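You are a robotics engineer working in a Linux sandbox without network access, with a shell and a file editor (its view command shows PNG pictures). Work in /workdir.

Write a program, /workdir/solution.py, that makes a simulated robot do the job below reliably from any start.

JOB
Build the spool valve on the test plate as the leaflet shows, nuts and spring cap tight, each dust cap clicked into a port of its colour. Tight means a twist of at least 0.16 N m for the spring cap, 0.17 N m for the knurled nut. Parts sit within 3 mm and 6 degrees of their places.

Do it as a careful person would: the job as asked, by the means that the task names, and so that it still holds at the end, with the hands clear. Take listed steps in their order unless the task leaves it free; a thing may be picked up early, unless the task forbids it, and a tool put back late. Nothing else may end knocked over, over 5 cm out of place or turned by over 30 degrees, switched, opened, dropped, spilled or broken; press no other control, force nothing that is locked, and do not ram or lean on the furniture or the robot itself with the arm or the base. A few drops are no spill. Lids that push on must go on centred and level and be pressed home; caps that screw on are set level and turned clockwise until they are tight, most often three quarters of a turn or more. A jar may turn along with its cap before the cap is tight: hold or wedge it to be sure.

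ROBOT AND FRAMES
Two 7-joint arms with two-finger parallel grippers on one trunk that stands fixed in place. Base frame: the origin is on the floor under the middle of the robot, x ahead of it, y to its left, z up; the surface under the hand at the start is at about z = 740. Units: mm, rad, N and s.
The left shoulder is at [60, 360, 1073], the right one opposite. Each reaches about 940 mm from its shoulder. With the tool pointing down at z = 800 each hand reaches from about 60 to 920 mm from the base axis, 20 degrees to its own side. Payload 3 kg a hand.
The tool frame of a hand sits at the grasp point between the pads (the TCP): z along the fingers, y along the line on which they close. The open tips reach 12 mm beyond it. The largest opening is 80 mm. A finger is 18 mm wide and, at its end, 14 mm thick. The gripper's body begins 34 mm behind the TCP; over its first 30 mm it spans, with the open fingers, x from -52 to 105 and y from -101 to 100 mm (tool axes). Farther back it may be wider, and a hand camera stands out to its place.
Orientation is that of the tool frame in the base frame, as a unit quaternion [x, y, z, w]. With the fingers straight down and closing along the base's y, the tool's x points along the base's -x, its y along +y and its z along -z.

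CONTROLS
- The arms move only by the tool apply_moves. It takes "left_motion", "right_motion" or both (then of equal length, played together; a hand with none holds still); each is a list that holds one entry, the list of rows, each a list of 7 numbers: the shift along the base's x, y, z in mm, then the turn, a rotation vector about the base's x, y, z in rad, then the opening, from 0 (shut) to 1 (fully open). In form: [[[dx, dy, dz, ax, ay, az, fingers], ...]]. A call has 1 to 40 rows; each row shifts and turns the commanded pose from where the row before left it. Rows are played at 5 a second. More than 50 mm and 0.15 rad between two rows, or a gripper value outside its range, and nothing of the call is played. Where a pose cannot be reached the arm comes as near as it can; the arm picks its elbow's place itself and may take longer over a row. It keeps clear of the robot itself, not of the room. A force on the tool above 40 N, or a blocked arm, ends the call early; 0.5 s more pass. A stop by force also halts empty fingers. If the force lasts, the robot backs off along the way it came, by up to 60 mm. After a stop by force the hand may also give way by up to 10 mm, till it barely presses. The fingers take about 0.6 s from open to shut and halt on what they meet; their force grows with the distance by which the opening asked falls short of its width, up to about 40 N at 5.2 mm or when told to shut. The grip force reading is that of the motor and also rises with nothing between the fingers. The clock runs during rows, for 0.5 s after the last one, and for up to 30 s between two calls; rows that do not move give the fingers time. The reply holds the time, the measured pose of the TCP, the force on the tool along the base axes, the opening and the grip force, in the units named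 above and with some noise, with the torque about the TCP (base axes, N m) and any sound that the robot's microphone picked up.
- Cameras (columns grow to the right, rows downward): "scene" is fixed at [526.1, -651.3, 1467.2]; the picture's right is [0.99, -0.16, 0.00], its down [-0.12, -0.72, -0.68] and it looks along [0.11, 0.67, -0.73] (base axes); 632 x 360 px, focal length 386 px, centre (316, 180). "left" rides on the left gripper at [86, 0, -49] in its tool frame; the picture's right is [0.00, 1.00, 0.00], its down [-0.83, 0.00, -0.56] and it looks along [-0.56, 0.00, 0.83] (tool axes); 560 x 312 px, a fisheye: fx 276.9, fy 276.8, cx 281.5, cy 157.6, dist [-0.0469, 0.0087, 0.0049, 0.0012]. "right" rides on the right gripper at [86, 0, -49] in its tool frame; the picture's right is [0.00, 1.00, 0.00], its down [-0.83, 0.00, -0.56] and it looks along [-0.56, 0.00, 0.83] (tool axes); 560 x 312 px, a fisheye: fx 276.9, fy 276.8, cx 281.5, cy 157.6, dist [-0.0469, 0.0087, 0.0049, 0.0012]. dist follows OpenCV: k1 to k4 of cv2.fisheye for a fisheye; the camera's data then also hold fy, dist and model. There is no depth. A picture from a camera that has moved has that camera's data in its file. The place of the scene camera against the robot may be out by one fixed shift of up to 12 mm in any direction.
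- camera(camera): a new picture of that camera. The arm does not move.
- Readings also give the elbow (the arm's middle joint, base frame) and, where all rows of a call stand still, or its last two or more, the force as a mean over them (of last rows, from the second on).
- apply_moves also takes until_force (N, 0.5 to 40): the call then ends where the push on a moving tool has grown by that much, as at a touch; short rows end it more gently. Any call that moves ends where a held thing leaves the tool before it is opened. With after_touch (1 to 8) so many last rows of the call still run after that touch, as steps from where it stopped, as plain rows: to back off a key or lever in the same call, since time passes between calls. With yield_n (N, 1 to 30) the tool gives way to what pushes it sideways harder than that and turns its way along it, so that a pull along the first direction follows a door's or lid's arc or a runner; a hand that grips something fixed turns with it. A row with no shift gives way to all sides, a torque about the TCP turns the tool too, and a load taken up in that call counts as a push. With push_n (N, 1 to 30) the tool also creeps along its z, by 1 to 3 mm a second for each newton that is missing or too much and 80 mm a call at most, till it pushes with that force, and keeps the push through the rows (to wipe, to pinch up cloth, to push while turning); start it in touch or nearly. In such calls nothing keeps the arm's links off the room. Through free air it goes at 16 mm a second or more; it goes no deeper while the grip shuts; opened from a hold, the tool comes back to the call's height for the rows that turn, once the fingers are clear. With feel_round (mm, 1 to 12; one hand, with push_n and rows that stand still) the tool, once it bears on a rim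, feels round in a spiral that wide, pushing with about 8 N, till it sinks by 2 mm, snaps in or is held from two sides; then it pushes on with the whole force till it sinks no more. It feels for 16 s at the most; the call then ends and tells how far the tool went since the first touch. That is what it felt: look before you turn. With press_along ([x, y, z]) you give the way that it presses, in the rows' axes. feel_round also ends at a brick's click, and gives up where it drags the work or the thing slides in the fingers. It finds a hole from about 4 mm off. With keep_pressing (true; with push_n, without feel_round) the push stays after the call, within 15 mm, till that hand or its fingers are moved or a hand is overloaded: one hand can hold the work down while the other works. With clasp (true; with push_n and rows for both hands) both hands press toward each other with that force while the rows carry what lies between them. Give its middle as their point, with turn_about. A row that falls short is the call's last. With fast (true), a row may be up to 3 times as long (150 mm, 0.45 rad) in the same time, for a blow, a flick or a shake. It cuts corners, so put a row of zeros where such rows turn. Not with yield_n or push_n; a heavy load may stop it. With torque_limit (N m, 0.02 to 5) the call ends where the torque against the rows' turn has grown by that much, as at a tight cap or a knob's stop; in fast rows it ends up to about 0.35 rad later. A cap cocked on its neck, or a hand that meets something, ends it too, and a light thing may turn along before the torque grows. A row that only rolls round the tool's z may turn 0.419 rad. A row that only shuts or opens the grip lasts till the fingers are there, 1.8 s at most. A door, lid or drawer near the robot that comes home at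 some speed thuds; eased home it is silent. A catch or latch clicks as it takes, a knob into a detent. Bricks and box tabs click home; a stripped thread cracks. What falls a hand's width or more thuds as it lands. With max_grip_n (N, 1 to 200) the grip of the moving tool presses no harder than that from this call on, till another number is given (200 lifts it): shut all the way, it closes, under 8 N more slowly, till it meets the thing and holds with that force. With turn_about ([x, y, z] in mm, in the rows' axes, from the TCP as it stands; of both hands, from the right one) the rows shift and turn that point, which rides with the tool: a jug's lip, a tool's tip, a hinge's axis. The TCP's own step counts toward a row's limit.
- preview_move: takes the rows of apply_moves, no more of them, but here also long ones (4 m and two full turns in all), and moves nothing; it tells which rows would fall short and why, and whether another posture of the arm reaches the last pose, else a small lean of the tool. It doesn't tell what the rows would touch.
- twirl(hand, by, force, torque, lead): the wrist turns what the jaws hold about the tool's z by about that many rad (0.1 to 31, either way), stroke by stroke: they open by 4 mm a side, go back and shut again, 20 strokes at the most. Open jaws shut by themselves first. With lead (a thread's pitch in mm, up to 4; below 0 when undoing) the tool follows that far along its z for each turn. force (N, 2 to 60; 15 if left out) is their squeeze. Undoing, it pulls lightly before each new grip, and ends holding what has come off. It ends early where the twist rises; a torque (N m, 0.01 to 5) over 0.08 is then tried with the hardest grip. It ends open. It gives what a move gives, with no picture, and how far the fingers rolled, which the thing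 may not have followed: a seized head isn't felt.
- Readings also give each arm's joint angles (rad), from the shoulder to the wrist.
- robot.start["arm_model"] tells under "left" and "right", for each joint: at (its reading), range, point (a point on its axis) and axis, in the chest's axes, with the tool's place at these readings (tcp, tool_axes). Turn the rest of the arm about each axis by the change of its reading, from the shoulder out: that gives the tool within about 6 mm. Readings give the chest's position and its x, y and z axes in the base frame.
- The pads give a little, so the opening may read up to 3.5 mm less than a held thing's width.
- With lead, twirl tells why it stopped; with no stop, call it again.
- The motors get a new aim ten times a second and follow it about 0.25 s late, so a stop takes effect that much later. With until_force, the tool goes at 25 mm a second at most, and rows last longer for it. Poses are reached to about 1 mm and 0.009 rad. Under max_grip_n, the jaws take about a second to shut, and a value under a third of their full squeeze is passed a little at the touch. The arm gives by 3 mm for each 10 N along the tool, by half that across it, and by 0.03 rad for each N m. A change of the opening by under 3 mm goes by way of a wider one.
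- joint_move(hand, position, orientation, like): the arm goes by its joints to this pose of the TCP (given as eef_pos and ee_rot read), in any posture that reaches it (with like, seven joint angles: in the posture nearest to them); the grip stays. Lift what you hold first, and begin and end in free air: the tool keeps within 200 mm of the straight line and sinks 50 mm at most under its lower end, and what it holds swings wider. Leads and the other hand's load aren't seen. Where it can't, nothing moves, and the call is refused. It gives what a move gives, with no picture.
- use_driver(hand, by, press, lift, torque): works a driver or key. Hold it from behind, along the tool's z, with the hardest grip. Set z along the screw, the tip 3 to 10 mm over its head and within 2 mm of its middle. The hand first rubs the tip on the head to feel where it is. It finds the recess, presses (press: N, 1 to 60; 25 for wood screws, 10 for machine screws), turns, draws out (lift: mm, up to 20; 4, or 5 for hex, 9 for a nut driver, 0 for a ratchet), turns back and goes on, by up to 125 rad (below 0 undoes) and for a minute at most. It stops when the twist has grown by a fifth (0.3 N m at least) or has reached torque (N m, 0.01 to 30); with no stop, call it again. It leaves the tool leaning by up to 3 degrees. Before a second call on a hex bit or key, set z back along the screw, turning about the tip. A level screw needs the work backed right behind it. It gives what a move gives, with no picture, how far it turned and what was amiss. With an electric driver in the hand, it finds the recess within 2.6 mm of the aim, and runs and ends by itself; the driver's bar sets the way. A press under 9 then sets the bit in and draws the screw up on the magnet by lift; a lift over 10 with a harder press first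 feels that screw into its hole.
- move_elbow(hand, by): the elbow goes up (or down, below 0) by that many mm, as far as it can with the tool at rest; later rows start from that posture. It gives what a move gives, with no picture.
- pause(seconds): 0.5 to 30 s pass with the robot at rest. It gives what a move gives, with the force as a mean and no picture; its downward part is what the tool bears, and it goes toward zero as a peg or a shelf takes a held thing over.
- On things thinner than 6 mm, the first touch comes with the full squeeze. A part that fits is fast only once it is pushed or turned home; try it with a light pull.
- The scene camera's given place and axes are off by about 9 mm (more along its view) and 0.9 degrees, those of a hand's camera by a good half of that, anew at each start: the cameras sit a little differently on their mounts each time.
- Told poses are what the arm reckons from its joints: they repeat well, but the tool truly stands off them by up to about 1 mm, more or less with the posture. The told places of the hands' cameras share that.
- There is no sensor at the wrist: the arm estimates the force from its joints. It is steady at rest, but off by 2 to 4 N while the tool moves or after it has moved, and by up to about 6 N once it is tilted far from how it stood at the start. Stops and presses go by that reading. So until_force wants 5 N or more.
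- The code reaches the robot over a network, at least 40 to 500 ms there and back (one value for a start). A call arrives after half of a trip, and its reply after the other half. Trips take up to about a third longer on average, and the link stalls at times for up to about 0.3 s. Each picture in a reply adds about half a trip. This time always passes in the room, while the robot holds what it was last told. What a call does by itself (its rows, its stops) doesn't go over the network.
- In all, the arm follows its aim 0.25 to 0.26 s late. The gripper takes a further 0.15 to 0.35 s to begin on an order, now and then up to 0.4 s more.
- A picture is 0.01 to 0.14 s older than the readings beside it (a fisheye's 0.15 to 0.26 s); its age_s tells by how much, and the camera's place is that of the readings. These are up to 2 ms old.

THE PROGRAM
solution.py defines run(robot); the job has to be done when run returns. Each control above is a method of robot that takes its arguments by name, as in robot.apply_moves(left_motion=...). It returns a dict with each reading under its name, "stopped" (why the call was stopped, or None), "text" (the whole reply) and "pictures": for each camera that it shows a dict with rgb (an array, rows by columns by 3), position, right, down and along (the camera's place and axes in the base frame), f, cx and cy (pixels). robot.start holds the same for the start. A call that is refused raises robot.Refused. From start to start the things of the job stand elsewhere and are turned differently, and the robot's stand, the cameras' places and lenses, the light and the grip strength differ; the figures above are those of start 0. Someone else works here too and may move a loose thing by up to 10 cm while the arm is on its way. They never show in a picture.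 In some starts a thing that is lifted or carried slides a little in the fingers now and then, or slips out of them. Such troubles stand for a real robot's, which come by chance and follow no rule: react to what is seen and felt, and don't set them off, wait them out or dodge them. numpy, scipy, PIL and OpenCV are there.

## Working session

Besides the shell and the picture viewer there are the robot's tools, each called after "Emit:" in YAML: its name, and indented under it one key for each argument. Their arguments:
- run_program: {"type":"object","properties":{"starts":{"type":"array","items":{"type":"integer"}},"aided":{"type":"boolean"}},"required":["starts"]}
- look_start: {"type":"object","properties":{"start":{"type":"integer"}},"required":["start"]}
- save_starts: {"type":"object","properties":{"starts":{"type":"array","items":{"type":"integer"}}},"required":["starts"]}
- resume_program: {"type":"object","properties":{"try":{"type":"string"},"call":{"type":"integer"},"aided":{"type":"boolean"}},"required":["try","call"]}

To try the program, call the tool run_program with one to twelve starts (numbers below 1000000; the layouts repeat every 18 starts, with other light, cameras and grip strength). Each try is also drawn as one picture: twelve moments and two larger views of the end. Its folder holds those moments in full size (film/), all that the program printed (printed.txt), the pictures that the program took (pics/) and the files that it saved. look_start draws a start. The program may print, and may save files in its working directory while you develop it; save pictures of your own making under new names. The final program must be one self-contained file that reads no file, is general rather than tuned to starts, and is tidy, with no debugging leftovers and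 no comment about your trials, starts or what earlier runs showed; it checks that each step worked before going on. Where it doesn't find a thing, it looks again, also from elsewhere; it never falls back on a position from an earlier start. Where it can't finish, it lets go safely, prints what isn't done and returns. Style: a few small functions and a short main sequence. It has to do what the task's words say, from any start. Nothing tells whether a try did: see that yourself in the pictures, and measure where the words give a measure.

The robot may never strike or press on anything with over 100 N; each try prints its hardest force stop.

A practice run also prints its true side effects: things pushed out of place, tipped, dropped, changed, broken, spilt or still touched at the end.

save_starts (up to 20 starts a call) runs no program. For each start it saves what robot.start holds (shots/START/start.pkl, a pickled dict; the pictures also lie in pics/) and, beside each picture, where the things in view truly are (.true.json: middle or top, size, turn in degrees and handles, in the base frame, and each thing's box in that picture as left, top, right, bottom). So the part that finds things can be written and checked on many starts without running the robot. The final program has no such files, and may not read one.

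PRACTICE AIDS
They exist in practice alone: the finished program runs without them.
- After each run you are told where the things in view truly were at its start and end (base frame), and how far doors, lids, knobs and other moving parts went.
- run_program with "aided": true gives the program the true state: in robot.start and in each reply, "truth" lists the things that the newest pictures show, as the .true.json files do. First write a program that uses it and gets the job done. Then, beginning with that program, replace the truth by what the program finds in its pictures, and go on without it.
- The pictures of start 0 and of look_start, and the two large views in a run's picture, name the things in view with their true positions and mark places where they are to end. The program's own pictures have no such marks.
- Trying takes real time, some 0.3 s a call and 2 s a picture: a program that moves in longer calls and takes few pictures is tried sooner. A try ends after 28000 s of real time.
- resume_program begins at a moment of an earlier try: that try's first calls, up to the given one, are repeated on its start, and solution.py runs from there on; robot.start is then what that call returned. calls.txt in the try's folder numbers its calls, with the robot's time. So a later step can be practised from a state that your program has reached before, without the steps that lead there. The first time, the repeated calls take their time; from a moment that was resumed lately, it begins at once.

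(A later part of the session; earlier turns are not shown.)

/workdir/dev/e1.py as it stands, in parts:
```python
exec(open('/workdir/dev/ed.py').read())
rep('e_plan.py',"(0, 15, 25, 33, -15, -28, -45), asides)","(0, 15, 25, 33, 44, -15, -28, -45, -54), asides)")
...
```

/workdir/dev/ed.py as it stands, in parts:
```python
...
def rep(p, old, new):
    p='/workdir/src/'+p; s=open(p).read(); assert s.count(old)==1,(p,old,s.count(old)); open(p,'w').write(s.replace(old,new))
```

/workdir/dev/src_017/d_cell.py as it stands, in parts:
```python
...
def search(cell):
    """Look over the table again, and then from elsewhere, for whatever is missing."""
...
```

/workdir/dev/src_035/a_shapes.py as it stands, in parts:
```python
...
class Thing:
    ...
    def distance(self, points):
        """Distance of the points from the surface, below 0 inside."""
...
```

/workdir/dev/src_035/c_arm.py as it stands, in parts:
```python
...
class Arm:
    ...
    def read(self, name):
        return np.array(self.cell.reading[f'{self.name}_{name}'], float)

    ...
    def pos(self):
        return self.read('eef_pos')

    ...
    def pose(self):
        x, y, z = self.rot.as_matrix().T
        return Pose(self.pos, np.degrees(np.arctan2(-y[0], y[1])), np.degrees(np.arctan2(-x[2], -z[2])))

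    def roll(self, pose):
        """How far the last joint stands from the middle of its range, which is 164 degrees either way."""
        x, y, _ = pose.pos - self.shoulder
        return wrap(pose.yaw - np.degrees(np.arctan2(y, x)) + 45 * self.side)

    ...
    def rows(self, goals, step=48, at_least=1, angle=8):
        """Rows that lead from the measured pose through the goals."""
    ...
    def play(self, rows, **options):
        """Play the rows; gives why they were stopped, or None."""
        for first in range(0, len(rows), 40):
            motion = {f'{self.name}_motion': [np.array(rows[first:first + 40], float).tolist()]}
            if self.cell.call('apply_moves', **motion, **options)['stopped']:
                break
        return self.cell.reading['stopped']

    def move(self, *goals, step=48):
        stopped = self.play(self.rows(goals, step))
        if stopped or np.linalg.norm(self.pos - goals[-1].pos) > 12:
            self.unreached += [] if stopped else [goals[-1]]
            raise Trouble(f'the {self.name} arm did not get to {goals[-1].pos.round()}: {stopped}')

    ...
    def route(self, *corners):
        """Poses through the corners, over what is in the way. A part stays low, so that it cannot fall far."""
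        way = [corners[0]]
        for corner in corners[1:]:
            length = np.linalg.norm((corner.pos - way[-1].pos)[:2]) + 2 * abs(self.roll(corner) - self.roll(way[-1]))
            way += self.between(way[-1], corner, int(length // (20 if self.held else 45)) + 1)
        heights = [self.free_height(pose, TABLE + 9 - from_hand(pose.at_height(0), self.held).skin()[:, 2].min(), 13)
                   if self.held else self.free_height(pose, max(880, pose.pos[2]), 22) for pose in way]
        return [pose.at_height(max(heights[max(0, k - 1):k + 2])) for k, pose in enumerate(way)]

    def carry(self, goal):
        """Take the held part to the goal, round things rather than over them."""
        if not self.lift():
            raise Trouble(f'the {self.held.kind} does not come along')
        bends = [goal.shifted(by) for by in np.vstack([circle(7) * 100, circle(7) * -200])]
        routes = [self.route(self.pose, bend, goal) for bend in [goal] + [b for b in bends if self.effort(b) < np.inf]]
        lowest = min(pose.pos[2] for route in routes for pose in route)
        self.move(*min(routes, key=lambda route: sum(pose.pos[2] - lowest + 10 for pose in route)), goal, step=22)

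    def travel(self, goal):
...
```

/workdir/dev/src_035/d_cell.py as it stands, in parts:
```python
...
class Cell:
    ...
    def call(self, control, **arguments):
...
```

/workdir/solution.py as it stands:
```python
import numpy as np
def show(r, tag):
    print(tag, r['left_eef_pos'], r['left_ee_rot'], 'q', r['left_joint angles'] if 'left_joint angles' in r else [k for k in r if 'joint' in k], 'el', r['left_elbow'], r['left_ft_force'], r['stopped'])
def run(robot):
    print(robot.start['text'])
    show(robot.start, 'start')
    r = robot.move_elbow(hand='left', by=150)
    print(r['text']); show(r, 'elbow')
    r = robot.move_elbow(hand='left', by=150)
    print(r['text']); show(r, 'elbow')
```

```bash
cd /workdir; cat > dev/el.py <<'EOF'
import glob,re,numpy as np
pat=re.compile(r'([lr]) \[([^\]]*)\] y(\S+) p(\S+) el \[([^\]]*)\] q \[([^\]]*)\]')
out=[]
for f in sorted(glob.glob('/workdir/runs/0[23]*/joints.txt')):
    if int(f.split('/')[3][:3])<25: continue
    log=open(f.replace('joints','log')).read()
    m=re.search(r'STEP body.* at \[([^\]]*)\]',log)
    if not m: continue
    py=float(m.group(1).split()[1])
    last={}
    for line in open(f):
        n,c=line.split()[:2]
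        for h,p,y,pt,el,q in pat.findall(line):
            p,el,q=[np.array(s.split(),float) for s in (p,el,q)]
            if h=='l' and h in last and np.abs(last[h][2]-q).max()>0.02:
                out.append((round(py+625-el[1]),el[2],f.split('/')[3],n,c,h,p,y,pt,el,q,last[h]))
            last[h]=(p,el,q,y,pt)
E=np.array([o[:2] for o in out]); print(len(E),np.percentile(E[:,0],[0,.1,1,5,50,90,100]))
out.sort(key=lambda o:o[0]); seen=set()
np.set_printoptions(linewidth=200,suppress=True)
for o in out[:400]:
    k=(o[2],int(o[3])//25)
    if k in seen: continue
    seen.add(k); print(o[0],*o[2:11],'<-',o[11][0],o[11][3],o[11][4],o[11][1])
    if len(seen)>22: break
EOF
python3 dev/el.py; grep -h "leant" runs/*/log.txt | sed 's/{[^}]*}//' | cut -c1-250 | head -20; grep "STEP body" runs/023_start26/log.txt
```

```text
2149 [ 90.    119.444 186.    208.    345.    454.4   656.   ]
90 034_start123 1177 apply_moves l [520. -73. 990.] -105 37 [ 340.  455. 1212.] [-0.61  1.08  1.43  2.03 -0.71  0.72 -0.77] <- [511. -73. 819.] -105 37 [ 371.  426. 1148.]
118 030_start117 456 apply_moves l [445.  27. 853.] -120 37 [ 323.  527. 1171.] [-0.82  1.18  1.25  2.33 -0.81  0.65 -1.11] <- [445.  27. 802.] -120 37 [ 336.  517. 1147.]
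129 034_start123 1169 apply_moves l [512. -74. 765.] -105 37 [ 379.  416. 1112.] [-0.39  1.31  1.    1.96 -0.93  0.4  -0.85] <- [538. -88. 766.] -113 -53 [ 289.  134. 1126.]
131 030_start117 447 apply_moves l [445.  25. 799.] -120 37 [ 339.  514. 1146.] [-0.74  1.23  1.12  2.29 -0.89  0.58 -1.12] <- [484. 249. 768.] -129 -53 [ 301.  365. 1293.]
173 034_start125 3 apply_moves l [451. 338. 990.] -0 -10 [  57.  371. 1399.] [ 0.18 -0.27 -0.13  2.55 -0.03  1.03  0.08] <- [ 522.  134. 1086.] 0 -0 [ 101.  336. 1396.]
175 030_start105 3 apply_moves l [449. 340. 989.] -0 -10 [  56.  370. 1399.] [ 0.15 -0.27 -0.11  2.56 -0.02  1.02  0.06] <- [ 535.  160. 1094.] -0 -0 [ 102.  339. 1396.]
177 030_start113 193 apply_moves l [520.  60. 991.] -120 25 [ 228.  419. 1347.] [-0.81  0.47  1.34  2.17 -0.02  0.88 -1.57] <- [401.  60. 864.] -120 25 [ 237.  408. 1343.]
179 030_start115 3 apply_moves l [451. 339. 990.] 0 -10 [  57.  366. 1400.] [ 0.12 -0.27 -0.07  2.55 -0.01  1.02  0.06] <- [ 644.  128. 1010.] -0 -0 [ 222.  302. 1351.]
182 030_start122 3 apply_moves l [451. 339. 990.] -0 -10 [  56.  363. 1400.] [ 0.08 -0.27 -0.03  2.56 -0.    1.02  0.05] <- [ 656.  201. 1087.] -0 0 [ 199.  327. 1367.]
183 034_start123 3 apply_moves l [450. 339. 990.] -0 -10 [  56.  362. 1400.] [ 0.07 -0.27 -0.02  2.56  0.    1.02  0.05] <- [ 622.  187. 1056.] 0 0 [ 179.  327. 1375.]
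184 034_start125 409 joint_move l [411.  99. 990.] -82 0 [  75.  360. 1399.] [ 0.76 -0.22 -0.12  2.54 -0.04  0.81 -0.77] <- [520.  91. 991.] -75 0 [ 147.  312. 1384.]
185 034_start123 748 apply_moves l [690. 340. 990.] -15 -8 [ 259.  360. 1332.] [-0.03  0.4   0.08  1.7  -0.07  1.18 -0.19] <- [450. 340. 991.] 0 -10 [  55.  353. 1399.]
185 034_start125 702 apply_moves l [689. 339. 992.] -15 -8 [ 258.  359. 1333.] [-0.03  0.39  0.07  1.71 -0.06  1.17 -0.19] <- [450. 340. 990.] 0 -10 [  56.  354. 1400.]
185 034_start125 937 apply_moves l [690. 340. 990.] -15 -8 [ 258.  359. 1332.] [-0.03  0.4   0.08  1.71 -0.07  1.17 -0.18] <- [450. 340. 990.] -0 -10 [  56.  353. 1399.]
186 030_start105 542 apply_moves l [689. 340. 991.] -15 -8 [ 259.  359. 1332.] [-0.02  0.4   0.07  1.7  -0.07  1.18 -0.19] <- [450. 339. 989.] 0 -10 [  56.  354. 1400.]
186 030_start105 783 apply_moves l [690. 340. 990.] -15 -8 [ 259.  359. 1332.] [-0.02  0.4   0.07  1.7  -0.06  1.18 -0.19] <- [450. 340. 990.] -0 -10 [  55.  354. 1399.]
186 034_start123 480 apply_moves l [690. 341. 990.] -15 -8 [ 259.  359. 1332.] [-0.02  0.4   0.07  1.71 -0.06  1.18 -0.19] <- [450. 340. 990.] 0 -10 [  56.  354. 1400.]
186 034_start123 631 apply_moves l [689. 340. 990.] -15 -8 [ 258.  359. 1333.] [-0.03  0.4   0.08  1.71 -0.07  1.17 -0.18] <- [450. 340. 990.] -0 -10 [  56.  353. 1399.]
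186 034_start123 679 apply_moves l [629. 322. 991.] 3 -8 [ 211.  359. 1363.] [-0.07  0.23  0.13  1.97 -0.02  1.09  0.13] <- [390. 322. 990.] 18 -10 [  -9.  345. 1392.]
187 034_start123 1073 apply_moves l [690. 341. 990.] -15 -8 [ 259.  358. 1332.] [-0.01  0.4   0.06  1.71 -0.06  1.17 -0.19] <- [450. 340. 991.] -0 -10 [  55.  355. 1400.]
188 030_start105 178 apply_moves l [690. 340. 990.] -15 -8 [ 259.  357. 1332.] [-0.01  0.4   0.06  1.71 -0.06  1.17 -0.19] <- [449. 340. 990.] 0 -10 [  55.  355. 1400.]
188 034_start123 763 apply_moves l [735. 330. 990.] -75 -5 [ 279.  357. 1315.] [-0.03  0.48  0.11  1.6  -0.15  1.09 -1.17] <- [451. 110. 989.] -0 -10 [ 112.  323. 1393.]
188 034_start125 952 apply_moves l [733. 329. 991.] -75 -5 [ 277.  356. 1317.] [-0.02  0.47  0.1   1.62 -0.15  1.09 -1.17] <- [453. 110. 990.] 0 -10 [ 112.  324. 1393.]
202s/372/39 #134   >   l [ 535.7  387.6 1030.3] F [0.5, 1.1, 1.9] T 0.08 w 80.00 ['the left forearm leant on something, up to 54 N', 'hardest press of base, trunk or arm so far: 36 N', 'stopped in row 8 (left hand): the arm was blocked']
205s/375/40 #135   >   l [ 533.9  387.  1029.8] F [1.2, 1.1, 1.3] T 0.01 w 80.00 ['the left forearm leant on something, up to 32 N', 'hardest press of base, trunk or arm so far: 36 N', 'stopped in row 3 (left hand): the arm was blocked (forearm on so
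836s/1226/54 #387   >   l [654.8 269.5 835.7] F [0.1, 1.4, -0.6] T 0.07 w 30.90 ['the left forearm leant on something, up to 17 N', 'stopped in row 12 (left hand): the arm was blocked (forearm on something outside)']
885s/1289/55 #428   >   l [706.8 336.1 997.2] F [-0.3, -1.1, -2.0] T 0.16 w 30.90 ['the left forearm leant on something, up to 78 N', 'stopped in row 3 (left hand): the arm was blocked']
889s/1294/56 #429   >   r [ 593.5 -389.3 1022.6] F [1.1, -2.0, -0.4] T -0.02 w 32.80 ['the left forearm leant on something, up to 64 N', 'stopped in row 6 (left hand): the arm was blocked (forearm on something outside)']
890s/1295/56 #430   > pause  r [ 594.1 -385.7 1023.4] F [1.5, 0.6, -1.1] T -0.05 w 32.80 ['the left forearm leant on something, up to 12 N']
893s/1301/56 #434   >   r [ 590.8 -390.6 1024.1] F [0.1, -2.0, -0.6] T -0.01 w 32.80 ['the left forearm leant on something, up to 78 N', 'stopped in row 3 (left hand): the arm was blocked']
895s/1302/56 #435   > pause  r [ 592.6 -386.5 1023.2] F [1.8, 0.5, -1.3] T 0.00 w 32.80 ['the left forearm leant on something, up to 13 N']
898s/1308/57 #439   >   r [ 589.1 -391.2 1024.1] F [1.7, -3.1, 0.3] T -0.06 w 32.80 ['the left forearm leant on something, up to 59 N', 'stopped in row 3 (left hand): the arm was blocked']
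899s/1309/57 #440   > pause  r [ 590.5 -386.9 1023.4] F [0.4, -0.2, -0.5] T -0.01 w 32.80 ['the left forearm leant on something, up to 5 N']
903s/1314/57 #444   >   l [ 693.4  334.4 1004.2] F [0.7, 0.3, 0.5] T -0.10 w 30.90 ['the left forearm leant on something, up to 82 N', 'stopped in row 3 (left hand): the arm was blocked']
422s/673/111 #234   >   l [445.4 205.6 940.1] F [-0.1, 0.1, 0.6] T -0.02 w 79.90 ['the left forearm leant on something, up to 37 N', 'stopped in row 14 (left hand): the arm was blocked (forearm on something outside)']
430s/685/115 #239   >   l [442.2 212.9 943.4] F [0.4, 1.1, -0.3] T 0.02 w 79.90 ['the left forearm leant on something, up to 40 N', 'hardest press of base, trunk or arm so far: 31 N', 'stopped in row 3 (left hand): the arm was blocked (forearm on som
438s/695/119 #244   >   l [439.7 219.  947.5] F [0.4, 1.6, -1.0] T 0.00 w 79.90 ['the left forearm leant on something, up to 57 N', 'hardest press of base, trunk or arm so far: 31 N', 'stopped in row 3 (left hand): the arm was blocked (forearm on som
439s/696/119 #245   > pause  r [ 400.  -390.3 1060.1] F [1.9, -0.3, 1.7] T 0.02 w 52.80 ['the left forearm leant on something, up to 13 N', 'hardest press of base, trunk or arm so far: 31 N']
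440s/698/119 #247   > pause  r [ 400.  -390.3 1060.1] F [1.1, -0.3, 2.0] T -0.01 w 52.80 ['the left forearm leant on something, up to 7 N', 'hardest press of base, trunk or arm so far: 31 N']
445s/704/123 #249   >   l [438.3 219.4 947.1] F [-1.0, 1.2, -0.5] T -0.06 w 79.90 ['the left forearm leant on something, up to 30 N', 'hardest press of base, trunk or arm so far: 31 N', 'stopped in row 3 (left hand): the arm was blocked (forearm on s
446s/705/123 #250   > pause  r [ 400.3 -390.2 1059.9] F [0.6, -0.4, 1.5] T 0.03 w 52.80 ['the left forearm leant on something, up to 13 N', 'hardest press of base, trunk or arm so far: 31 N']
447s/707/123 #252   > pause  r [ 400.3 -390.2 1059.9] F [0.8, 0.1, 1.9] T 0.03 w 52.80 ['the left forearm leant on something, up to 12 N', 'hardest press of base, trunk or arm so far: 31 N']
452s/715/127 #254   >   l [437.5 220.7 947.3] F [-0.6, 0.6, -1.1] T -0.04 w 79.90 ['the left forearm leant on something, up to 39 N', 'hardest press of base, trunk or arm so far: 38 N', 'stopped in row 3 (left hand): the arm was blocked (forearm on s
242s/476/60 #133 STEP body [814.85 352.76 740.  ] up True left y-38 p0 > y-90 p0 at [701.42 169.62 765.15] cost 0.2
```

```bash
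cd /workdir; cat > dev/tmp.py <<'EOF'
exec(open('/workdir/dev/ed.py').read())
rep('c_arm.py', """        stopped = self.play(self.rows(goals, step))
        if stopped or""", """        \"\"\"Go through the goals; an elbow that has swung out near something is then brought back on top.\"\"\"
        stopped = self.play(self.rows(goals, step))
        if any(thing.distance(self.read('elbow')) < 175 for thing in self.cell.things):
            self.cell.call('move_elbow', hand=self.name, by=150)
        if stopped or""")
rep('c_arm.py', """            length = np.linalg.norm((corner.pos - way[-1].pos)[:2]) + 2 * abs(self.roll(corner) - self.roll(way[-1]))
""", """            turn = max(abs(self.roll(corner) - self.roll(way[-1])), abs(corner.pitch - way[-1].pitch))
            length = np.linalg.norm((corner.pos - way[-1].pos)[:2]) + 2 * turn
""")
rep('c_arm.py', """        \"\"\"Take the held part to the goal, round things rather than over them.\"\"\"
""", """        \"\"\"Take the held part to the goal, round things rather than over them. Tilting it swings the elbow,
        so that is done in stages.\"\"\"
""")
rep('c_arm.py', """        self.move(*min(routes, key=lambda route: sum(pose.pos[2] - lowest + 10 for pose in route)), goal, step=22)
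""", """        best = min(routes, key=lambda route: sum(pose.pos[2] - lowest + 10 for pose in route))
        for _, stage in itertools.groupby(best + [goal], key=lambda pose: round((pose.pitch - goal.pitch) / 8)):
            self.move(*stage, step=22)
""")
EOF
python3 dev/tmp.py; awk 'length>120' src/*.py | grep -v '#dev$'; cat dev/x3.py; cat dev/devhead.py; cat dev/build.py; grep -h "STEP body" runs/030*/log.txt runs/034*/log.txt | cut -c1-200
```

```text
import os
DROP = dict(left=None, done=Counter(), rng=np.random.default_rng(os.getpid()))
CHANCE = dict(body=0.35, nut=0.3, sleeve=0.5, spool=0.8, seat=0.4, spring=0.6, cap=0.7, red=0.25, yellow=0.25, green=0.25)
_play, _assemble = Arm.play, assemble
def play(self, rows, **options):
    if self.held and DROP['left'] is not None and self.opening == 0 and 'max_grip_n' not in options:
        if 'until_force' in options and rows[0][2] < 0: DROP['left'] = int(DROP['rng'].integers(0, 2))
        if len(rows) > DROP['left']:
            rows = [list(r) for r in rows[:DROP['left'] + 2]]
            for r in rows[-2:]: r[6] = opening_for(self.held) / 80
            DROP['left'] = None
            _play(self, rows); self.cell.call('pause', seconds=1.0); self.grip(0); trace('DROPPED', self.held.kind, from_hand(self, self.held).pos)
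            return 'dropped'
        DROP['left'] -= len(rows)
    return _play(self, rows, **options)
def assemble(cell, step):
    DROP['left'] = None
    if DROP['done'][step] == 0 and DROP['rng'].random() < CHANCE[step.kind]: DROP['left'] = int(DROP['rng'].integers(7, 42))
    DROP['done'][step] += 1
    try: return _assemble(cell, step)
    finally: DROP['left'] = None
Arm.play = play
import pickle, time
np.set_printoptions(precision=2, suppress=True, linewidth=200)
LOG = open('log.txt', 'w', buffering=1)
NAMES={'valve body':'body','bronze sleeve':'sleeve','passed spool':'spool','spring seat':'seat','coil spring':'spring','spring cap':'cap','knurled nut':'nut','red dust cap':'red','yellow dust cap':'yellow','green dust cap':'green','plug holder':'holder','leaflet':'leaflet'}
JOINTS = open('joints.txt', 'w', buffering=1)
T0 = time.time(); QUICK = False
STATE = dict(t=0, n=0, truth=[], shots=[])
def fmt(a): return f'{float(a):.2f}' if isinstance(a, (float, np.floating)) else str(a)
def trace(*a): print(f"{STATE['t']:.0f}s/{time.time()-T0:.0f}/{time.process_time():.0f} #{STATE['n']}", *map(fmt, a), file=LOG)
def _logcall(cell, control, arguments):
    r = cell.reading; STATE['t'] = r['t']; STATE['n'] += 1
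    print(STATE['n'], control, *[f"{a.name[0]} {a.pos.round()} y{a.pose.yaw:.0f} p{a.pose.pitch:.0f} el {a.read('elbow').round()} q {a.read('joint angles')}" for a in cell.arms], file=JOINTS)
    extra = [l for l in r['text'].split('\n') if l and not l.startswith(('t:', 'left_', 'right_', 'chest', 'stops so far', 'left joints', 'right joints'))]
    opts = {k: v for k, v in arguments.items() if 'motion' not in k and k not in ('seconds', 'max_grip_n')}
    if extra or (opts and opts != {'until_force': 7}):
        h = arguments.get('hand') or ('left' if 'left_motion' in arguments else 'right')
        trace('  >', control if control != 'apply_moves' else '', opts, h[0], np.array(r[h + '_eef_pos']), 'F', r[h + '_ft_force'], 'T', r[h + '_torque'][2], 'w', r[h + '_grip_width'], [e.split('; the commanded')[0].replace('the force on the tool changed by as much as was asked','FORCE')[:260] for e in extra])
def _record(cell, arm, r):
    STATE['n'] += 1; p = dict(r['pictures'][arm.name]); truth = r.get('truth') or []
    p.update(hand=arm.name, tcp=arm.pos, quat=arm.read('ee_rot'), width=float(arm.read('grip_width')), mount=arm.mount.copy(), tone=arm.tone, truth=truth, t=STATE['t'],
             things=[(t.kind, t.pos, t.rot.as_quat()) for t in cell.things], held=arm.held and (arm.held.kind, arm.held.pos, arm.held.rot.as_quat()), plate=arm.plate and (arm.plate.pos, arm.plate.yaw))
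    p['rgb'] = cv2.imencode('.png', p['rgb'])[1]; STATE['shots'].append(p)
    for t in truth: STATE['truth'] = [q for q in STATE['truth'] if q['name'] != t['name'] or (NAMES[t['name']] in ('nut', 'yellow') and np.linalg.norm(np.subtract(q['centre'], t['centre'])) > 3)] + [t]
def _compare(cell, tag, thing, *more):
    T = [t for t in STATE['truth'] if NAMES[t['name']] == thing.kind]; note = ''
    if T and thing.kind != 'leaflet':
        t = min(T[::-1], key=lambda t: np.linalg.norm(t['centre'] - thing.middle)); note = f"err {thing.middle - t['centre']} tilt {t['tilt']} yaw {t['yaw']}"
    trace(f"[{len(STATE['shots']) - 1}]", tag, thing.kind, thing.pos, f'yaw {thing.yaw:.1f} tilt {np.degrees(np.arccos(np.clip(thing.axes[2, 2], -1, 1))):.1f}', note, *more)
Cell.logcall, Cell.record, Cell.compare = _logcall, _record, _compare
def describe(m): return f"{m.part.kind} {m.part.pos} up {m.part.upright} {m.arm.name} y{wrap(m.grasp.yaw):.0f} p{m.grasp.pitch:.0f} > y{wrap(m.release.yaw):.0f} p{m.release.pitch:.0f} at {m.goal.pos} cost {m.cost:.1f}"
_run = run
def run(robot):
    try: _run(robot)
    except Exception:
        import traceback; traceback.print_exc(file=LOG); print('CRASH')
    finally: import resource; trace('end', resource.getrusage(0).ru_maxrss // 1024, 'MB'); pickle.dump(STATE['shots'], open('shots.pkl', 'wb'))
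def detail(*a): pass
import sys,glob
src=''.join(open(f).read() for f in sorted(glob.glob('/workdir/src/*.py')))
if 'final' in sys.argv: src=''.join(l for l in src.splitlines(True) if not l.rstrip().endswith('#dev'))
else: src+='\n'+''.join(open(f).read() for f in sys.argv[1:] if f!='quick')+open('/workdir/dev/devhead.py').read()+('QUICK=True\n' if 'quick' in sys.argv else '')
open('/workdir/solution.py','w').write(src); compile(src,'solution.py','exec'); print(src.count('\n'),'lines')
175s/373/75 #108 STEP body [853.95  -3.33 740.  ] up True right y36 p33 > y0 p33 at [750.36 -80.23 764.44] cost 4.3
123s/306/68 #82 STEP body [823.07 -30.34 740.  ] up True right y6 p25 > y0 p25 at [701.86 -30.02 765.38] cost 3.8
365s/563/86 #191 STEP body [475.71 217.33 740.  ] up True left y-37 p0 > y-90 p0 at [701.38 -29.07 765.  ] cost 0.2
414s/645/131 #217 STEP body [737.55 297.21 740.  ] up True left y-9 p0 > y0 p0 at [701.6  -29.13 765.24] cost 2.2
234s/450/91 #136 STEP body [713.98 338.56 740.  ] up True left y19 p0 > y-90 p0 at [700.39 -80.39 764.77] cost 1.3
260s/448/74 #147 STEP body [816.38 353.92 740.  ] up True left y-38 p0 > y-90 p0 at [701.33 170.6  765.53] cost 0.2
167s/359/70 #97 STEP body [576.76 410.31 740.  ] up True left y8 p0 > y-90 p0 at [651.14  19.69 765.65] cost 0.1
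217s/428/73 #125 STEP body [734.78 105.74 740.  ] up True left y2 p0 > y-90 p0 at [651.35 -79.73 765.41] cost 0.8
164s/312/81 #105 STEP body [853.79  -2.59 740.  ] up True right y36 p33 > y0 p33 at [750.04 -79.85 765.94] cost 4.3
103s/267/68 #82 STEP body [652.33 368.81 740.  ] up True left y26 p0 > y-90 p0 at [700.99 -29.26 765.02] cost 0.6
108s/281/72 #82 STEP body [685.6  176.39 740.  ] up True left y-98 p0 > y0 p0 at [650.99 -80.77 765.26] cost 1.8
110s/268/69 #82 STEP body [734.23 188.33 740.  ] up True left y-61 p0 > y-90 p0 at [651.63 -30.22 765.42] cost 0.3
110s/279/71 #82 STEP body [739.8  303.48 740.  ] up True left y-55 p0 > y-90 p0 at [650.12  20.13 765.31] cost 0.0
195s/310/75 #111 STEP body [685.1  189.91 740.  ] up True left y-43 p0 > y-90 p0 at [651.32 -29.08 765.07] cost 0.2
```

```bash
cd /workdir; sed 's/^CHANCE = .*/CHANCE = dict(body=0.2, nut=0.0, sleeve=1, spool=1, seat=0.7, spring=0.8, cap=0.3, red=0.15, yellow=0.1, green=0.1)/' dev/x3.py > dev/x6.py; python3 dev/build.py quick dev/x6.py
```

```text
1601 lines
```

Emit:
run_program:
  starts: [140,141,143,133,129,130]
  aided: true

```text
start 140: the program ran to its end; ended at 594 s after 272 calls; force stops 0; side effects: sv body is still touched; picture: runs/037_start140/film.png
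truly, at the start (base frame, mm): valve body middle [734.0, 106.0, 779.0], turned -177.0 degrees; bronze sleeve middle [747.0, 33.0, 784.0], turned 158.0 degrees; passed spool middle [561.0, 153.0, 790.0], turned -109.0 degrees; spring seat middle [630.0, 179.0, 750.0], turned 6.0 degrees; coil spring middle [414.0, 26.0, 753.0], turned 137.0 degrees; spring cap middle [694.0, -247.0, 775.0], turned 18.0 degrees; knurled nut middle [484.0, -381.0, 748.0], turned -48.0 degrees; knurled nut middle [528.0, -169.0, 748.0], turned -52.0 degrees; red dust cap middle [672.0, -332.0, 751.0], turned -7.0 degrees; yellow dust cap middle [760.0, -135.0, 751.0], turned 89.0 degrees; yellow dust cap middle [569.0, -409.0, 751.0], turned 35.0 degrees; green dust cap middle [545.0, -223.0, 751.0], turned 69.0 degrees; plug holder middle [580.0, -327.0, 750.0], turned -73.0 degrees
truly, at the end (base frame, mm): valve body middle [418.0, 389.0, 1055.0], turned 90.0 degrees; bronze sleeve middle [441.0, -81.0, 784.0], turned 135.0 degrees; passed spool middle [561.0, 153.0, 790.0], turned -109.0 degrees; spring seat middle [630.0, 179.0, 750.0], turned 6.0 degrees; coil spring middle [414.0, 26.0, 753.0], turned 137.0 degrees; spring cap middle [694.0, -247.0, 775.0], turned 18.0 degrees; knurled nut middle [484.0, -381.0, 748.0], turned -48.0 degrees; knurled nut middle [528.0, -169.0, 748.0], turned -52.0 degrees; red dust cap middle [672.0, -332.0, 751.0], turned -7.0 degrees; yellow dust cap middle [760.0, -135.0, 751.0], turned 89.0 degrees; yellow dust cap middle [569.0, -409.0, 751.0], turned 35.0 degrees; green dust cap middle [545.0, -223.0, 751.0], turned 69.0 degrees; plug holder middle [580.0, -327.0, 750.0], turned -73.0 degrees
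Mishap: the left arm did not get to [650. -80. 859.]: dropped.
Mishap: there is no free way for the left arm.
Mishap: there is no free way for the left arm.
Mishap: there is no free way for the left arm.
Mishap: there is no free way for the left arm.
Mishap: there is no free way for the left arm.
Mishap: there is no free way for the left arm.
Mishap: there is no free way for the left arm.
Mishap: there is no free way for the left arm.
Mishap: there is no free way for the left arm.
Stopped, as the body could not be put in. Not done: body, nut, nut, sleeve, spool, seat, spring, cap, red, yellow, yellow, green.

start 141: the program ran to its end; ended at 1572 s after 898 calls; force stops 0; side effects: none; picture: runs/037_start141/film.png
truly, at the start (base frame, mm): valve body middle [854.0, -3.0, 779.0], turned -54.0 degrees; bronze sleeve middle [560.0, 143.0, 784.0], turned 58.0 degrees; passed spool middle [691.0, 135.0, 790.0], turned -105.0 degrees; spring seat middle [824.0, 175.0, 750.0], turned 129.0 degrees; coil spring middle [642.0, 71.0, 753.0], turned 10.0 degrees; spring cap middle [855.0, -279.0, 775.0], turned 8.0 degrees; knurled nut middle [598.0, -337.0, 748.0], turned 177.0 degrees; knurled nut middle [662.0, -215.0, 748.0], turned -136.0 degrees; red dust cap middle [685.0, -262.0, 751.0], turned 26.0 degrees; yellow dust cap middle [845.0, -156.0, 751.0], turned 121.0 degrees; yellow dust cap middle [576.0, -282.0, 751.0], turned 44.0 degrees; green dust cap middle [640.0, -40.0, 751.0], turned 39.0 degrees; plug holder middle [715.0, -378.0, 750.0], turned -91.0 degrees
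truly, at the end (base frame, mm): valve body middle [751.0, -80.0, 804.0], turned -90.0 degrees; bronze sleeve middle [751.0, -80.0, 809.0], turned 23.0 degrees; passed spool middle [751.0, -80.0, 815.0], turned 89.0 degrees; spring seat middle [751.0, -80.0, 868.0], turned 129.0 degrees; coil spring middle [750.0, -79.0, 883.0], turned -14.0 degrees; spring cap middle [751.0, -80.0, 868.0], turned 49.0 degrees; knurled nut middle [751.0, -138.0, 790.0], turned -5.0 degrees; knurled nut middle [751.0, -22.0, 790.0], turned -158.0 degrees; red dust cap middle [681.0, -5.0, 767.0], turned 4.0 degrees; yellow dust cap middle [681.0, -105.0, 767.0], turned 97.0 degrees; yellow dust cap middle [681.0, -55.0, 767.0], turned 111.0 degrees; green dust cap middle [681.0, -155.0, 767.0], turned 42.0 degrees; plug holder middle [715.0, -378.0, 750.0], turned -91.0 degrees
Mishap: the body has slipped.
Mishap: the right arm did not get to [750. -79. 945.]: dropped.
Mishap: the left arm did not get to [750. -79. 971.]: dropped.
Mishap: the seat has slipped.
The valve is built.

start 143: the program ran to its end; ended at 2508 s after 1390 calls; force stops 0; side effects: none; picture: runs/037_start143/film.png
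truly, at the start (base frame, mm): valve body middle [687.0, 178.0, 779.0], turned -8.0 degrees; bronze sleeve middle [436.0, -66.0, 784.0], turned -167.0 degrees; passed spool middle [674.0, 275.0, 790.0], turned -89.0 degrees; spring seat middle [493.0, 0.0, 750.0], turned 95.0 degrees; coil spring middle [580.0, 214.0, 753.0], turned -50.0 degrees; spring cap middle [500.0, -120.0, 775.0], turned -9.0 degrees; knurled nut middle [380.0, -126.0, 748.0], turned -73.0 degrees; knurled nut middle [530.0, -227.0, 748.0], turned -90.0 degrees; red dust cap middle [775.0, -287.0, 751.0], turned -119.0 degrees; yellow dust cap middle [703.0, -127.0, 751.0], turned -179.0 degrees; yellow dust cap middle [715.0, -219.0, 751.0], turned 138.0 degrees; green dust cap middle [656.0, -403.0, 751.0], turned -78.0 degrees; plug holder middle [561.0, -355.0, 750.0], turned -90.0 degrees
truly, at the end (base frame, mm): valve body middle [651.0, -80.0, 804.0], turned 91.0 degrees; spring cap middle [651.0, -80.0, 868.0], turned -8.0 degrees; knurled nut middle [651.0, -22.0, 790.0], turned -60.0 degrees; knurled nut middle [651.0, -138.0, 790.0], turned 65.0 degrees; red dust cap middle [581.0, -5.0, 767.0], turned -80.0 degrees; yellow dust cap middle [581.0, -105.0, 767.0], turned -28.0 degrees; yellow dust cap middle [581.0, -55.0, 767.0], turned -103.0 degrees; green dust cap middle [581.0, -155.0, 767.0], turned -42.0 degrees; plug holder middle [561.0, -355.0, 750.0], turned -90.0 degrees
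Mishap: the right arm did not get to [650. -80. 945.]: dropped.
Mishap: the left arm did not get to [650. -80. 968.]: dropped.
Mishap: the spool is not to be had.
Mishap: the right arm did not get to [ 417. -232.  768.]: stopped in row 14 (right hand): the held thing left the tool; the commanded pose is now the measured one.
Mishap: the seat has slipped.
Mishap: the seat is not where it was.
Mishap: the fingers did not shut on the seat.
Mishap: the seat is not where it was.
Mishap: the cap has slipped.
The valve is built.

start 133: the program ran to its end; ended at 2849 s after 1654 calls; force stops 0; side effects: none; picture: runs/037_start133/film.png
truly, at the start (base frame, mm): valve body middle [715.0, 339.0, 779.0], turned 20.0 degrees; bronze sleeve middle [660.0, 98.0, 784.0], turned -116.0 degrees; passed spool middle [627.0, 176.0, 790.0], turned -122.0 degrees; spring seat middle [532.0, -150.0, 750.0], turned 93.0 degrees; coil spring middle [478.0, -40.0, 753.0], turned 63.0 degrees; spring cap middle [707.0, -271.0, 775.0], turned -105.0 degrees; knurled nut middle [805.0, -55.0, 748.0], turned -27.0 degrees; knurled nut middle [774.0, -334.0, 748.0], turned -34.0 degrees; red dust cap middle [785.0, -392.0, 751.0], turned 115.0 degrees; yellow dust cap middle [704.0, -477.0, 751.0], turned 82.0 degrees; yellow dust cap middle [752.0, -125.0, 751.0], turned -169.0 degrees; green dust cap middle [797.0, -269.0, 751.0], turned -31.0 degrees
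truly, at the end (base frame, mm): valve body middle [701.0, -80.0, 804.0], turned -90.0 degrees; bronze sleeve middle [702.0, -80.0, 809.0], turned -114.0 degrees; passed spool middle [702.0, -81.0, 815.0], turned -158.0 degrees; spring seat middle [701.0, -81.0, 868.0], turned -131.0 degrees; coil spring middle [656.0, -101.0, 778.0], turned 57.0 degrees; spring cap middle [707.0, -271.0, 775.0], turned -105.0 degrees; knurled nut middle [701.0, -138.0, 790.0], turned -112.0 degrees; knurled nut middle [701.0, -22.0, 790.0], turned -65.0 degrees; red dust cap middle [785.0, -392.0, 751.0], turned 115.0 degrees; yellow dust cap middle [704.0, -477.0, 751.0], turned 82.0 degrees; yellow dust cap middle [802.0, -164.0, 751.0], turned -166.0 degrees; green dust cap middle [797.0, -269.0, 751.0], turned -31.0 degrees; plug holder middle [611.0, -355.0, 750.0], turned -90.0 degrees
Mishap: the fingers did not shut on the yellow.
Mishap: the right arm did not get to [701. -79. 945.]: dropped.
Mishap: the left arm did not get to [701. -79. 968.]: dropped.
Mishap: the right arm did not get to [701. -79. 893.]: dropped.
Mishap: the right arm did not get to [701. -79. 913.]: dropped.
Mishap: the spring is not to be had.
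Mishap: the spring is not to be had.
Mishap: the spring is not to be had.
Mishap: the spring is not to be had.
Mishap: the spring is not to be had.
Mishap: the spring is not to be had.
Mishap: the spring is not to be had.
Mishap: the spring is not to be had.
Mishap: the spring is not to be had.
Stopped, as the spring could not be put in. Not done: spring, cap, red, yellow, yellow, green.

start 129: the program ran to its end; ended at 1526 s after 773 calls; force stops 0; side effects: none; picture: runs/037_start129/film.png
truly, at the start (base frame, mm): valve body middle [591.0, 190.0, 779.0], turned 30.0 degrees; bronze sleeve middle [770.0, 164.0, 784.0], turned 68.0 degrees; passed spool middle [484.0, 228.0, 790.0], turned -60.0 degrees; spring seat middle [780.0, -1.0, 750.0], turned -128.0 degrees; coil spring middle [734.0, 311.0, 753.0], turned 116.0 degrees; spring cap middle [766.0, -351.0, 775.0], turned -121.0 degrees; knurled nut middle [632.0, -300.0, 748.0], turned -150.0 degrees; knurled nut middle [428.0, -175.0, 748.0], turned -82.0 degrees; red dust cap middle [755.0, -219.0, 751.0], turned -122.0 degrees; yellow dust cap middle [707.0, -65.0, 751.0], turned 99.0 degrees; yellow dust cap middle [490.0, -345.0, 751.0], turned 161.0 degrees; green dust cap middle [709.0, 9.0, 751.0], turned -127.0 degrees; plug holder middle [561.0, -255.0, 750.0], turned -90.0 degrees; leaflet middle [944.0, 67.0, 873.0], turned -85.0 degrees
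truly, at the end (base frame, mm): valve body middle [651.0, 20.0, 804.0], turned 91.0 degrees; bronze sleeve middle [651.0, 21.0, 809.0], turned 45.0 degrees; spring seat middle [651.0, 21.0, 868.0], turned -137.0 degrees; coil spring middle [650.0, 21.0, 883.0], turned 92.0 degrees; spring cap middle [651.0, 20.0, 868.0], turned -90.0 degrees; knurled nut middle [651.0, 78.0, 790.0], turned -98.0 degrees; knurled nut middle [651.0, -38.0, 790.0], turned 96.0 degrees; red dust cap middle [581.0, 95.0, 767.0], turned -97.0 degrees; yellow dust cap middle [581.0, -5.0, 767.0], turned -109.0 degrees; yellow dust cap middle [581.0, 45.0, 767.0], turned -109.0 degrees; green dust cap middle [581.0, -55.0, 767.0], turned 130.0 degrees; plug holder middle [561.0, -255.0, 750.0], turned -90.0 degrees
Mishap: the sleeve has slipped.
Mishap: the left arm did not get to [651.  21. 968.]: dropped.
Mishap: the seat has slipped.
The valve is built.

start 130: the program ran to its end; ended at 2352 s after 1286 calls; force stops 0; side effects: none; picture: runs/037_start130/film.png
truly, at the start (base frame, mm): valve body middle [822.0, -30.0, 779.0], turned -83.0 degrees; bronze sleeve middle [654.0, 164.0, 784.0], turned -5.0 degrees; passed spool middle [725.0, 168.0, 790.0], turned -115.0 degrees; spring seat middle [812.0, 257.0, 750.0], turned 38.0 degrees; coil spring middle [567.0, 21.0, 753.0], turned -30.0 degrees; spring cap middle [805.0, -390.0, 775.0], turned -128.0 degrees; knurled nut middle [514.0, -335.0, 748.0], turned -87.0 degrees; knurled nut middle [577.0, -91.0, 748.0], turned -33.0 degrees; red dust cap middle [760.0, -123.0, 751.0], turned 176.0 degrees; yellow dust cap middle [587.0, 80.0, 751.0], turned 110.0 degrees; yellow dust cap middle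 [674.0, -274.0, 751.0], turned -179.0 degrees; green dust cap middle [823.0, -284.0, 751.0], turned -149.0 degrees; plug holder middle [611.0, -305.0, 750.0], turned -90.0 degrees
truly, at the end (base frame, mm): valve body middle [701.0, -29.0, 804.0], turned -90.0 degrees; bronze sleeve middle [700.0, -29.0, 809.0], turned -45.0 degrees; passed spool middle [888.0, -96.0, 751.0], turned -59.0 degrees; spring seat middle [812.0, 257.0, 750.0], turned 38.0 degrees; coil spring middle [580.0, 11.0, 753.0], turned -19.0 degrees; spring cap middle [805.0, -390.0, 775.0], turned -128.0 degrees; knurled nut middle [701.0, 28.0, 790.0], turned -66.0 degrees; knurled nut middle [701.0, -88.0, 790.0], turned -158.0 degrees; red dust cap middle [743.0, -202.0, 750.0], turned -122.0 degrees; yellow dust cap middle [587.0, 80.0, 751.0], turned 110.0 degrees; yellow dust cap middle [674.0, -274.0, 751.0], turned -179.0 degrees; green dust cap middle [823.0, -284.0, 751.0], turned -149.0 degrees; plug holder middle [611.0, -305.0, 750.0], turned -90.0 degrees
Mishap: the sleeve has slipped.
Mishap: the spool has slipped.
Mishap: the fingers did not shut on the spool.
Mishap: the spool is not where it was.
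Mishap: the right arm did not get to [447.  -4. 767.]: stopped in row 4 (right hand): the held thing left the tool; the commanded pose is now the measured one.
Mishap: the spool is not where it was.
Mishap: the spool is not where it was.
Mishap: the spool is not where it was.
Mishap: the fingers did not shut on the spool.
Mishap: the fingers did not shut on the spool.
Mishap: the fingers did not shut on the spool.
Stopped, as the spool could not be put in. Not done: spool, seat, spring, cap, red, yellow, yellow, green.
```

```bash
cd /workdir; grep -v "found \|joint_move" runs/037_start140/log.txt | sed -n '14,70p' | cut -c1-250
```

```text
239s/334/76 #110 [22] above body [732.68 106.38 740.06] yaw 92.9 tilt 0.0 err [-1.32  0.38 -0.19] tilt 0 yaw -177.0
246s/340/76 #115 [23] close body [732.83 106.56 739.8 ] yaw 93.0 tilt 0.0 err [-1.17  0.56 -0.45] tilt 0 yaw -177.0
254s/343/76 #120 shut [ 0.3  -0.59 60.1 ] 43.9 25.0
256s/345/76 #121   >  {'until_force': 15} l [733.4 107.  809.4] F [-0.4, 0.4, -3.5] T -0.02 w 43.90 []
267s/356/78 #124 DROPPED body [680.81 -39.6  800.8 ]
267s/356/78 #124 TROUBLE the left arm did not get to [650. -80. 859.]: dropped
388s/517/143 #178 [38] examined body [725.43 -13.35 762.  ] yaw -4.2 tilt 90.0 err [ 0.07 -0.16  0.  ] tilt 90 yaw 86.0 score 0.74 next [(np.float64(0.46), np.float64(0.0), 176), (np.float64(0.45), np.float64(1.0), 175)]
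388s/522/148 #178 ASIDE body [725.43 -13.35 762.  ] up False left y-4 p0 > y-135 p0 at [437.53 307.64 762.  ] cost 4.2
435s/543/148 #186    sighting body [-0.74  1.25  0.  ] edges 0.54 colour 0.67
435s/543/148 #186 [39] above body [724.69 -12.1  762.06] yaw -4.2 tilt 90.0 err [-0.67  1.04  0.06] tilt 90 yaw 86.0
443s/549/149 #191 [40] close body [724.79 -12.24 762.38] yaw -4.1 tilt 90.0 err [-0.56  0.98  0.38] tilt 90 yaw 86.0
450s/553/149 #196 shut [20.43 -0.71  3.45] 43.9 25.4
452s/555/149 #197   >  {'until_force': 15} l [745.9 -13.1 775.2] F [-2.0, -0.4, -3.6] T 0.02 w 43.90 []
452s/561/153 #197 TROUBLE there is no free way for the left arm
462s/571/153 #202   >  {'until_force': 15} l [745.6 -13.1 784.8] F [-1.1, 1.1, -4.4] T 0.04 w 43.90 []
463s/574/153 #204 [43] hold body [725.15 -11.38 780.72] yaw -3.9 tilt 90.1 err [-0.19 -0.    0.64] tilt 90 yaw 86.0 astray False near [ 0.08  1.11 -0.  ] 0.55 far [-0.39  1.13 -0.1 ] 0.58
467s/578/154 #205   >  {'until_force': 15} l [745.4 -12.7 793.5] F [-0.8, 0.5, -4.0] T 0.14 w 43.90 []
467s/582/158 #205 TROUBLE there is no free way for the left arm
477s/591/158 #210   >  {'until_force': 15} l [745.3 -13.  802.1] F [-0.6, 0.8, -5.1] T -0.02 w 43.90 []
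478s/594/158 #212 [46] hold body [724.96 -11.33 798.42] yaw -3.8 tilt 90.1 err [-0.38  0.11  0.34] tilt 90 yaw 86.0 astray False near [ 0.01  0.11 -0.  ] 0.54 far [-0.48  0.08 -0.3 ] 0.61
482s/597/159 #213   >  {'until_force': 15} l [745.1 -12.7 810.8] F [-0.9, -0.2, -4.5] T 0.01 w 43.90 []
482s/601/163 #213 TROUBLE there is no free way for the left arm
491s/610/163 #218   >  {'until_force': 15} l [745.2 -12.8 820.3] F [-0.8, -0.1, -5.1] T 0.00 w 43.90 []
493s/613/163 #220 [49] hold body [724.85 -11.14 816.72] yaw -3.8 tilt 90.1 err [-0.48  0.3   0.64] tilt 90 yaw 86.0 astray False near [-0.   -0.01  0.  ] 0.53 far [-0.59 -0.03 -0.23] 0.62
496s/617/164 #221   >  {'until_force': 15} l [745.3 -13.3 829.6] F [-1.5, -0.8, -4.1] T -0.03 w 43.90 []
496s/620/167 #221 TROUBLE there is no free way for the left arm
505s/629/167 #226   >  {'until_force': 15} l [745.2 -13.1 837.8] F [-1.1, 0.3, -3.9] T -0.04 w 43.90 []
507s/632/168 #228 [52] hold body [724.86 -11.41 834.32] yaw -3.8 tilt 90.1 err [-0.48  1.03  0.24] tilt 90 yaw 86.0 astray False near [ 0.    0.03 -0.  ] 0.50 far [-0.57 -0.02 -0.35] 0.61
510s/636/169 #229   >  {'until_force': 15} l [745.2 -13.1 847.3] F [-0.4, 0.8, -5.1] T -0.03 w 43.90 []
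510s/639/172 #229 TROUBLE there is no free way for the left arm
520s/649/172 #234   >  {'until_force': 15} l [745.5 -12.9 856. ] F [-2.2, 0.3, -5.9] T 0.00 w 43.90 []
521s/652/172 #236 [55] hold body [725.17 -11.11 852.32] yaw -3.8 tilt 90.1 err [-0.17  0.31  0.24] tilt 90 yaw 86.0 astray False near [ 0.01  0.18 -0.  ] 0.44 far [-0.79  0.15 -0.44] 0.60
524s/657/173 #237   >  {'until_force': 15} l [745.4 -12.9 865.4] F [-0.4, 1.0, -4.2] T 0.09 w 43.90 []
524s/662/177 #237 TROUBLE there is no free way for the left arm
534s/671/177 #242   >  {'until_force': 15} l [745.7 -12.8 874.1] F [-1.4, -1.0, -4.9] T -0.01 w 43.90 []
535s/674/177 #244 [58] hold body [725.36 -11.02 870.62] yaw -3.8 tilt 90.1 err [0.03 0.4  0.54] tilt 90 yaw 86.0 astray False near [-0.01 -0.11  0.  ] 0.49 far [-0.65 -0.11 -0.35] 0.60
539s/678/178 #245   >  {'until_force': 15} l [745.2 -13.2 883.4] F [-0.3, -0.9, -4.9] T 0.09 w 43.90 []
539s/681/181 #245 TROUBLE there is no free way for the left arm
548s/691/181 #250   >  {'until_force': 15} l [745.5 -13.1 892.6] F [0.5, -0.5, -3.6] T 0.00 w 43.90 []
549s/695/182 #252 [61] hold body [725.07 -11.28 888.62] yaw -3.8 tilt 90.1 err [-0.27  0.15  0.54] tilt 90 yaw 86.0 astray False near [ 0.    0.05 -0.  ] 0.50 far [-0.55  0.03 -0.4 ] 0.59
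553s/700/183 #253   >  {'until_force': 15} l [745.2 -12.9 901.8] F [-1.9, -0.4, -4.9] T 0.04 w 43.90 []
553s/709/186 #253 TROUBLE there is no free way for the left arm
562s/720/186 #258   >  {'until_force': 15} l [745.5 -13.1 909.7] F [-2.6, -0.7, -4.6] T 0.05 w 43.90 []
564s/723/187 #260 [64] hold body [725.26 -11.41 906.32] yaw -3.7 tilt 90.1 err [-0.07  0.11  0.24] tilt 90 yaw 86.0 astray False near [-0.   -0.04  0.  ] 0.54 far [-0.22  0.05 -0.44] 0.59
567s/726/187 #261   >  {'until_force': 15} l [745.7 -12.9 919.5] F [-1.6, -0.8, -4.9] T -0.06 w 43.90 []
567s/729/191 #261 TROUBLE there is no free way for the left arm
576s/742/191 #266   >  {'until_force': 15} l [745.8 -12.7 928. ] F [-1.6, 0.2, -2.8] T 0.02 w 43.90 []
578s/745/191 #268 [67] hold body [725.44 -11.21 924.22] yaw -3.6 tilt 90.1 err [0.11 0.32 1.14] tilt 90 yaw 86.0 astray False near [-0.01 -0.19  0.  ] 0.46 far [-0.76 -0.22 -0.3 ] 0.59
581s/751/192 #269   >  {'until_force': 15} l [745.6 -13.5 937.1] F [-0.9, 0.0, -5.1] T -0.05 w 43.90 []
594s/766/196 #272 end 279 MB
```

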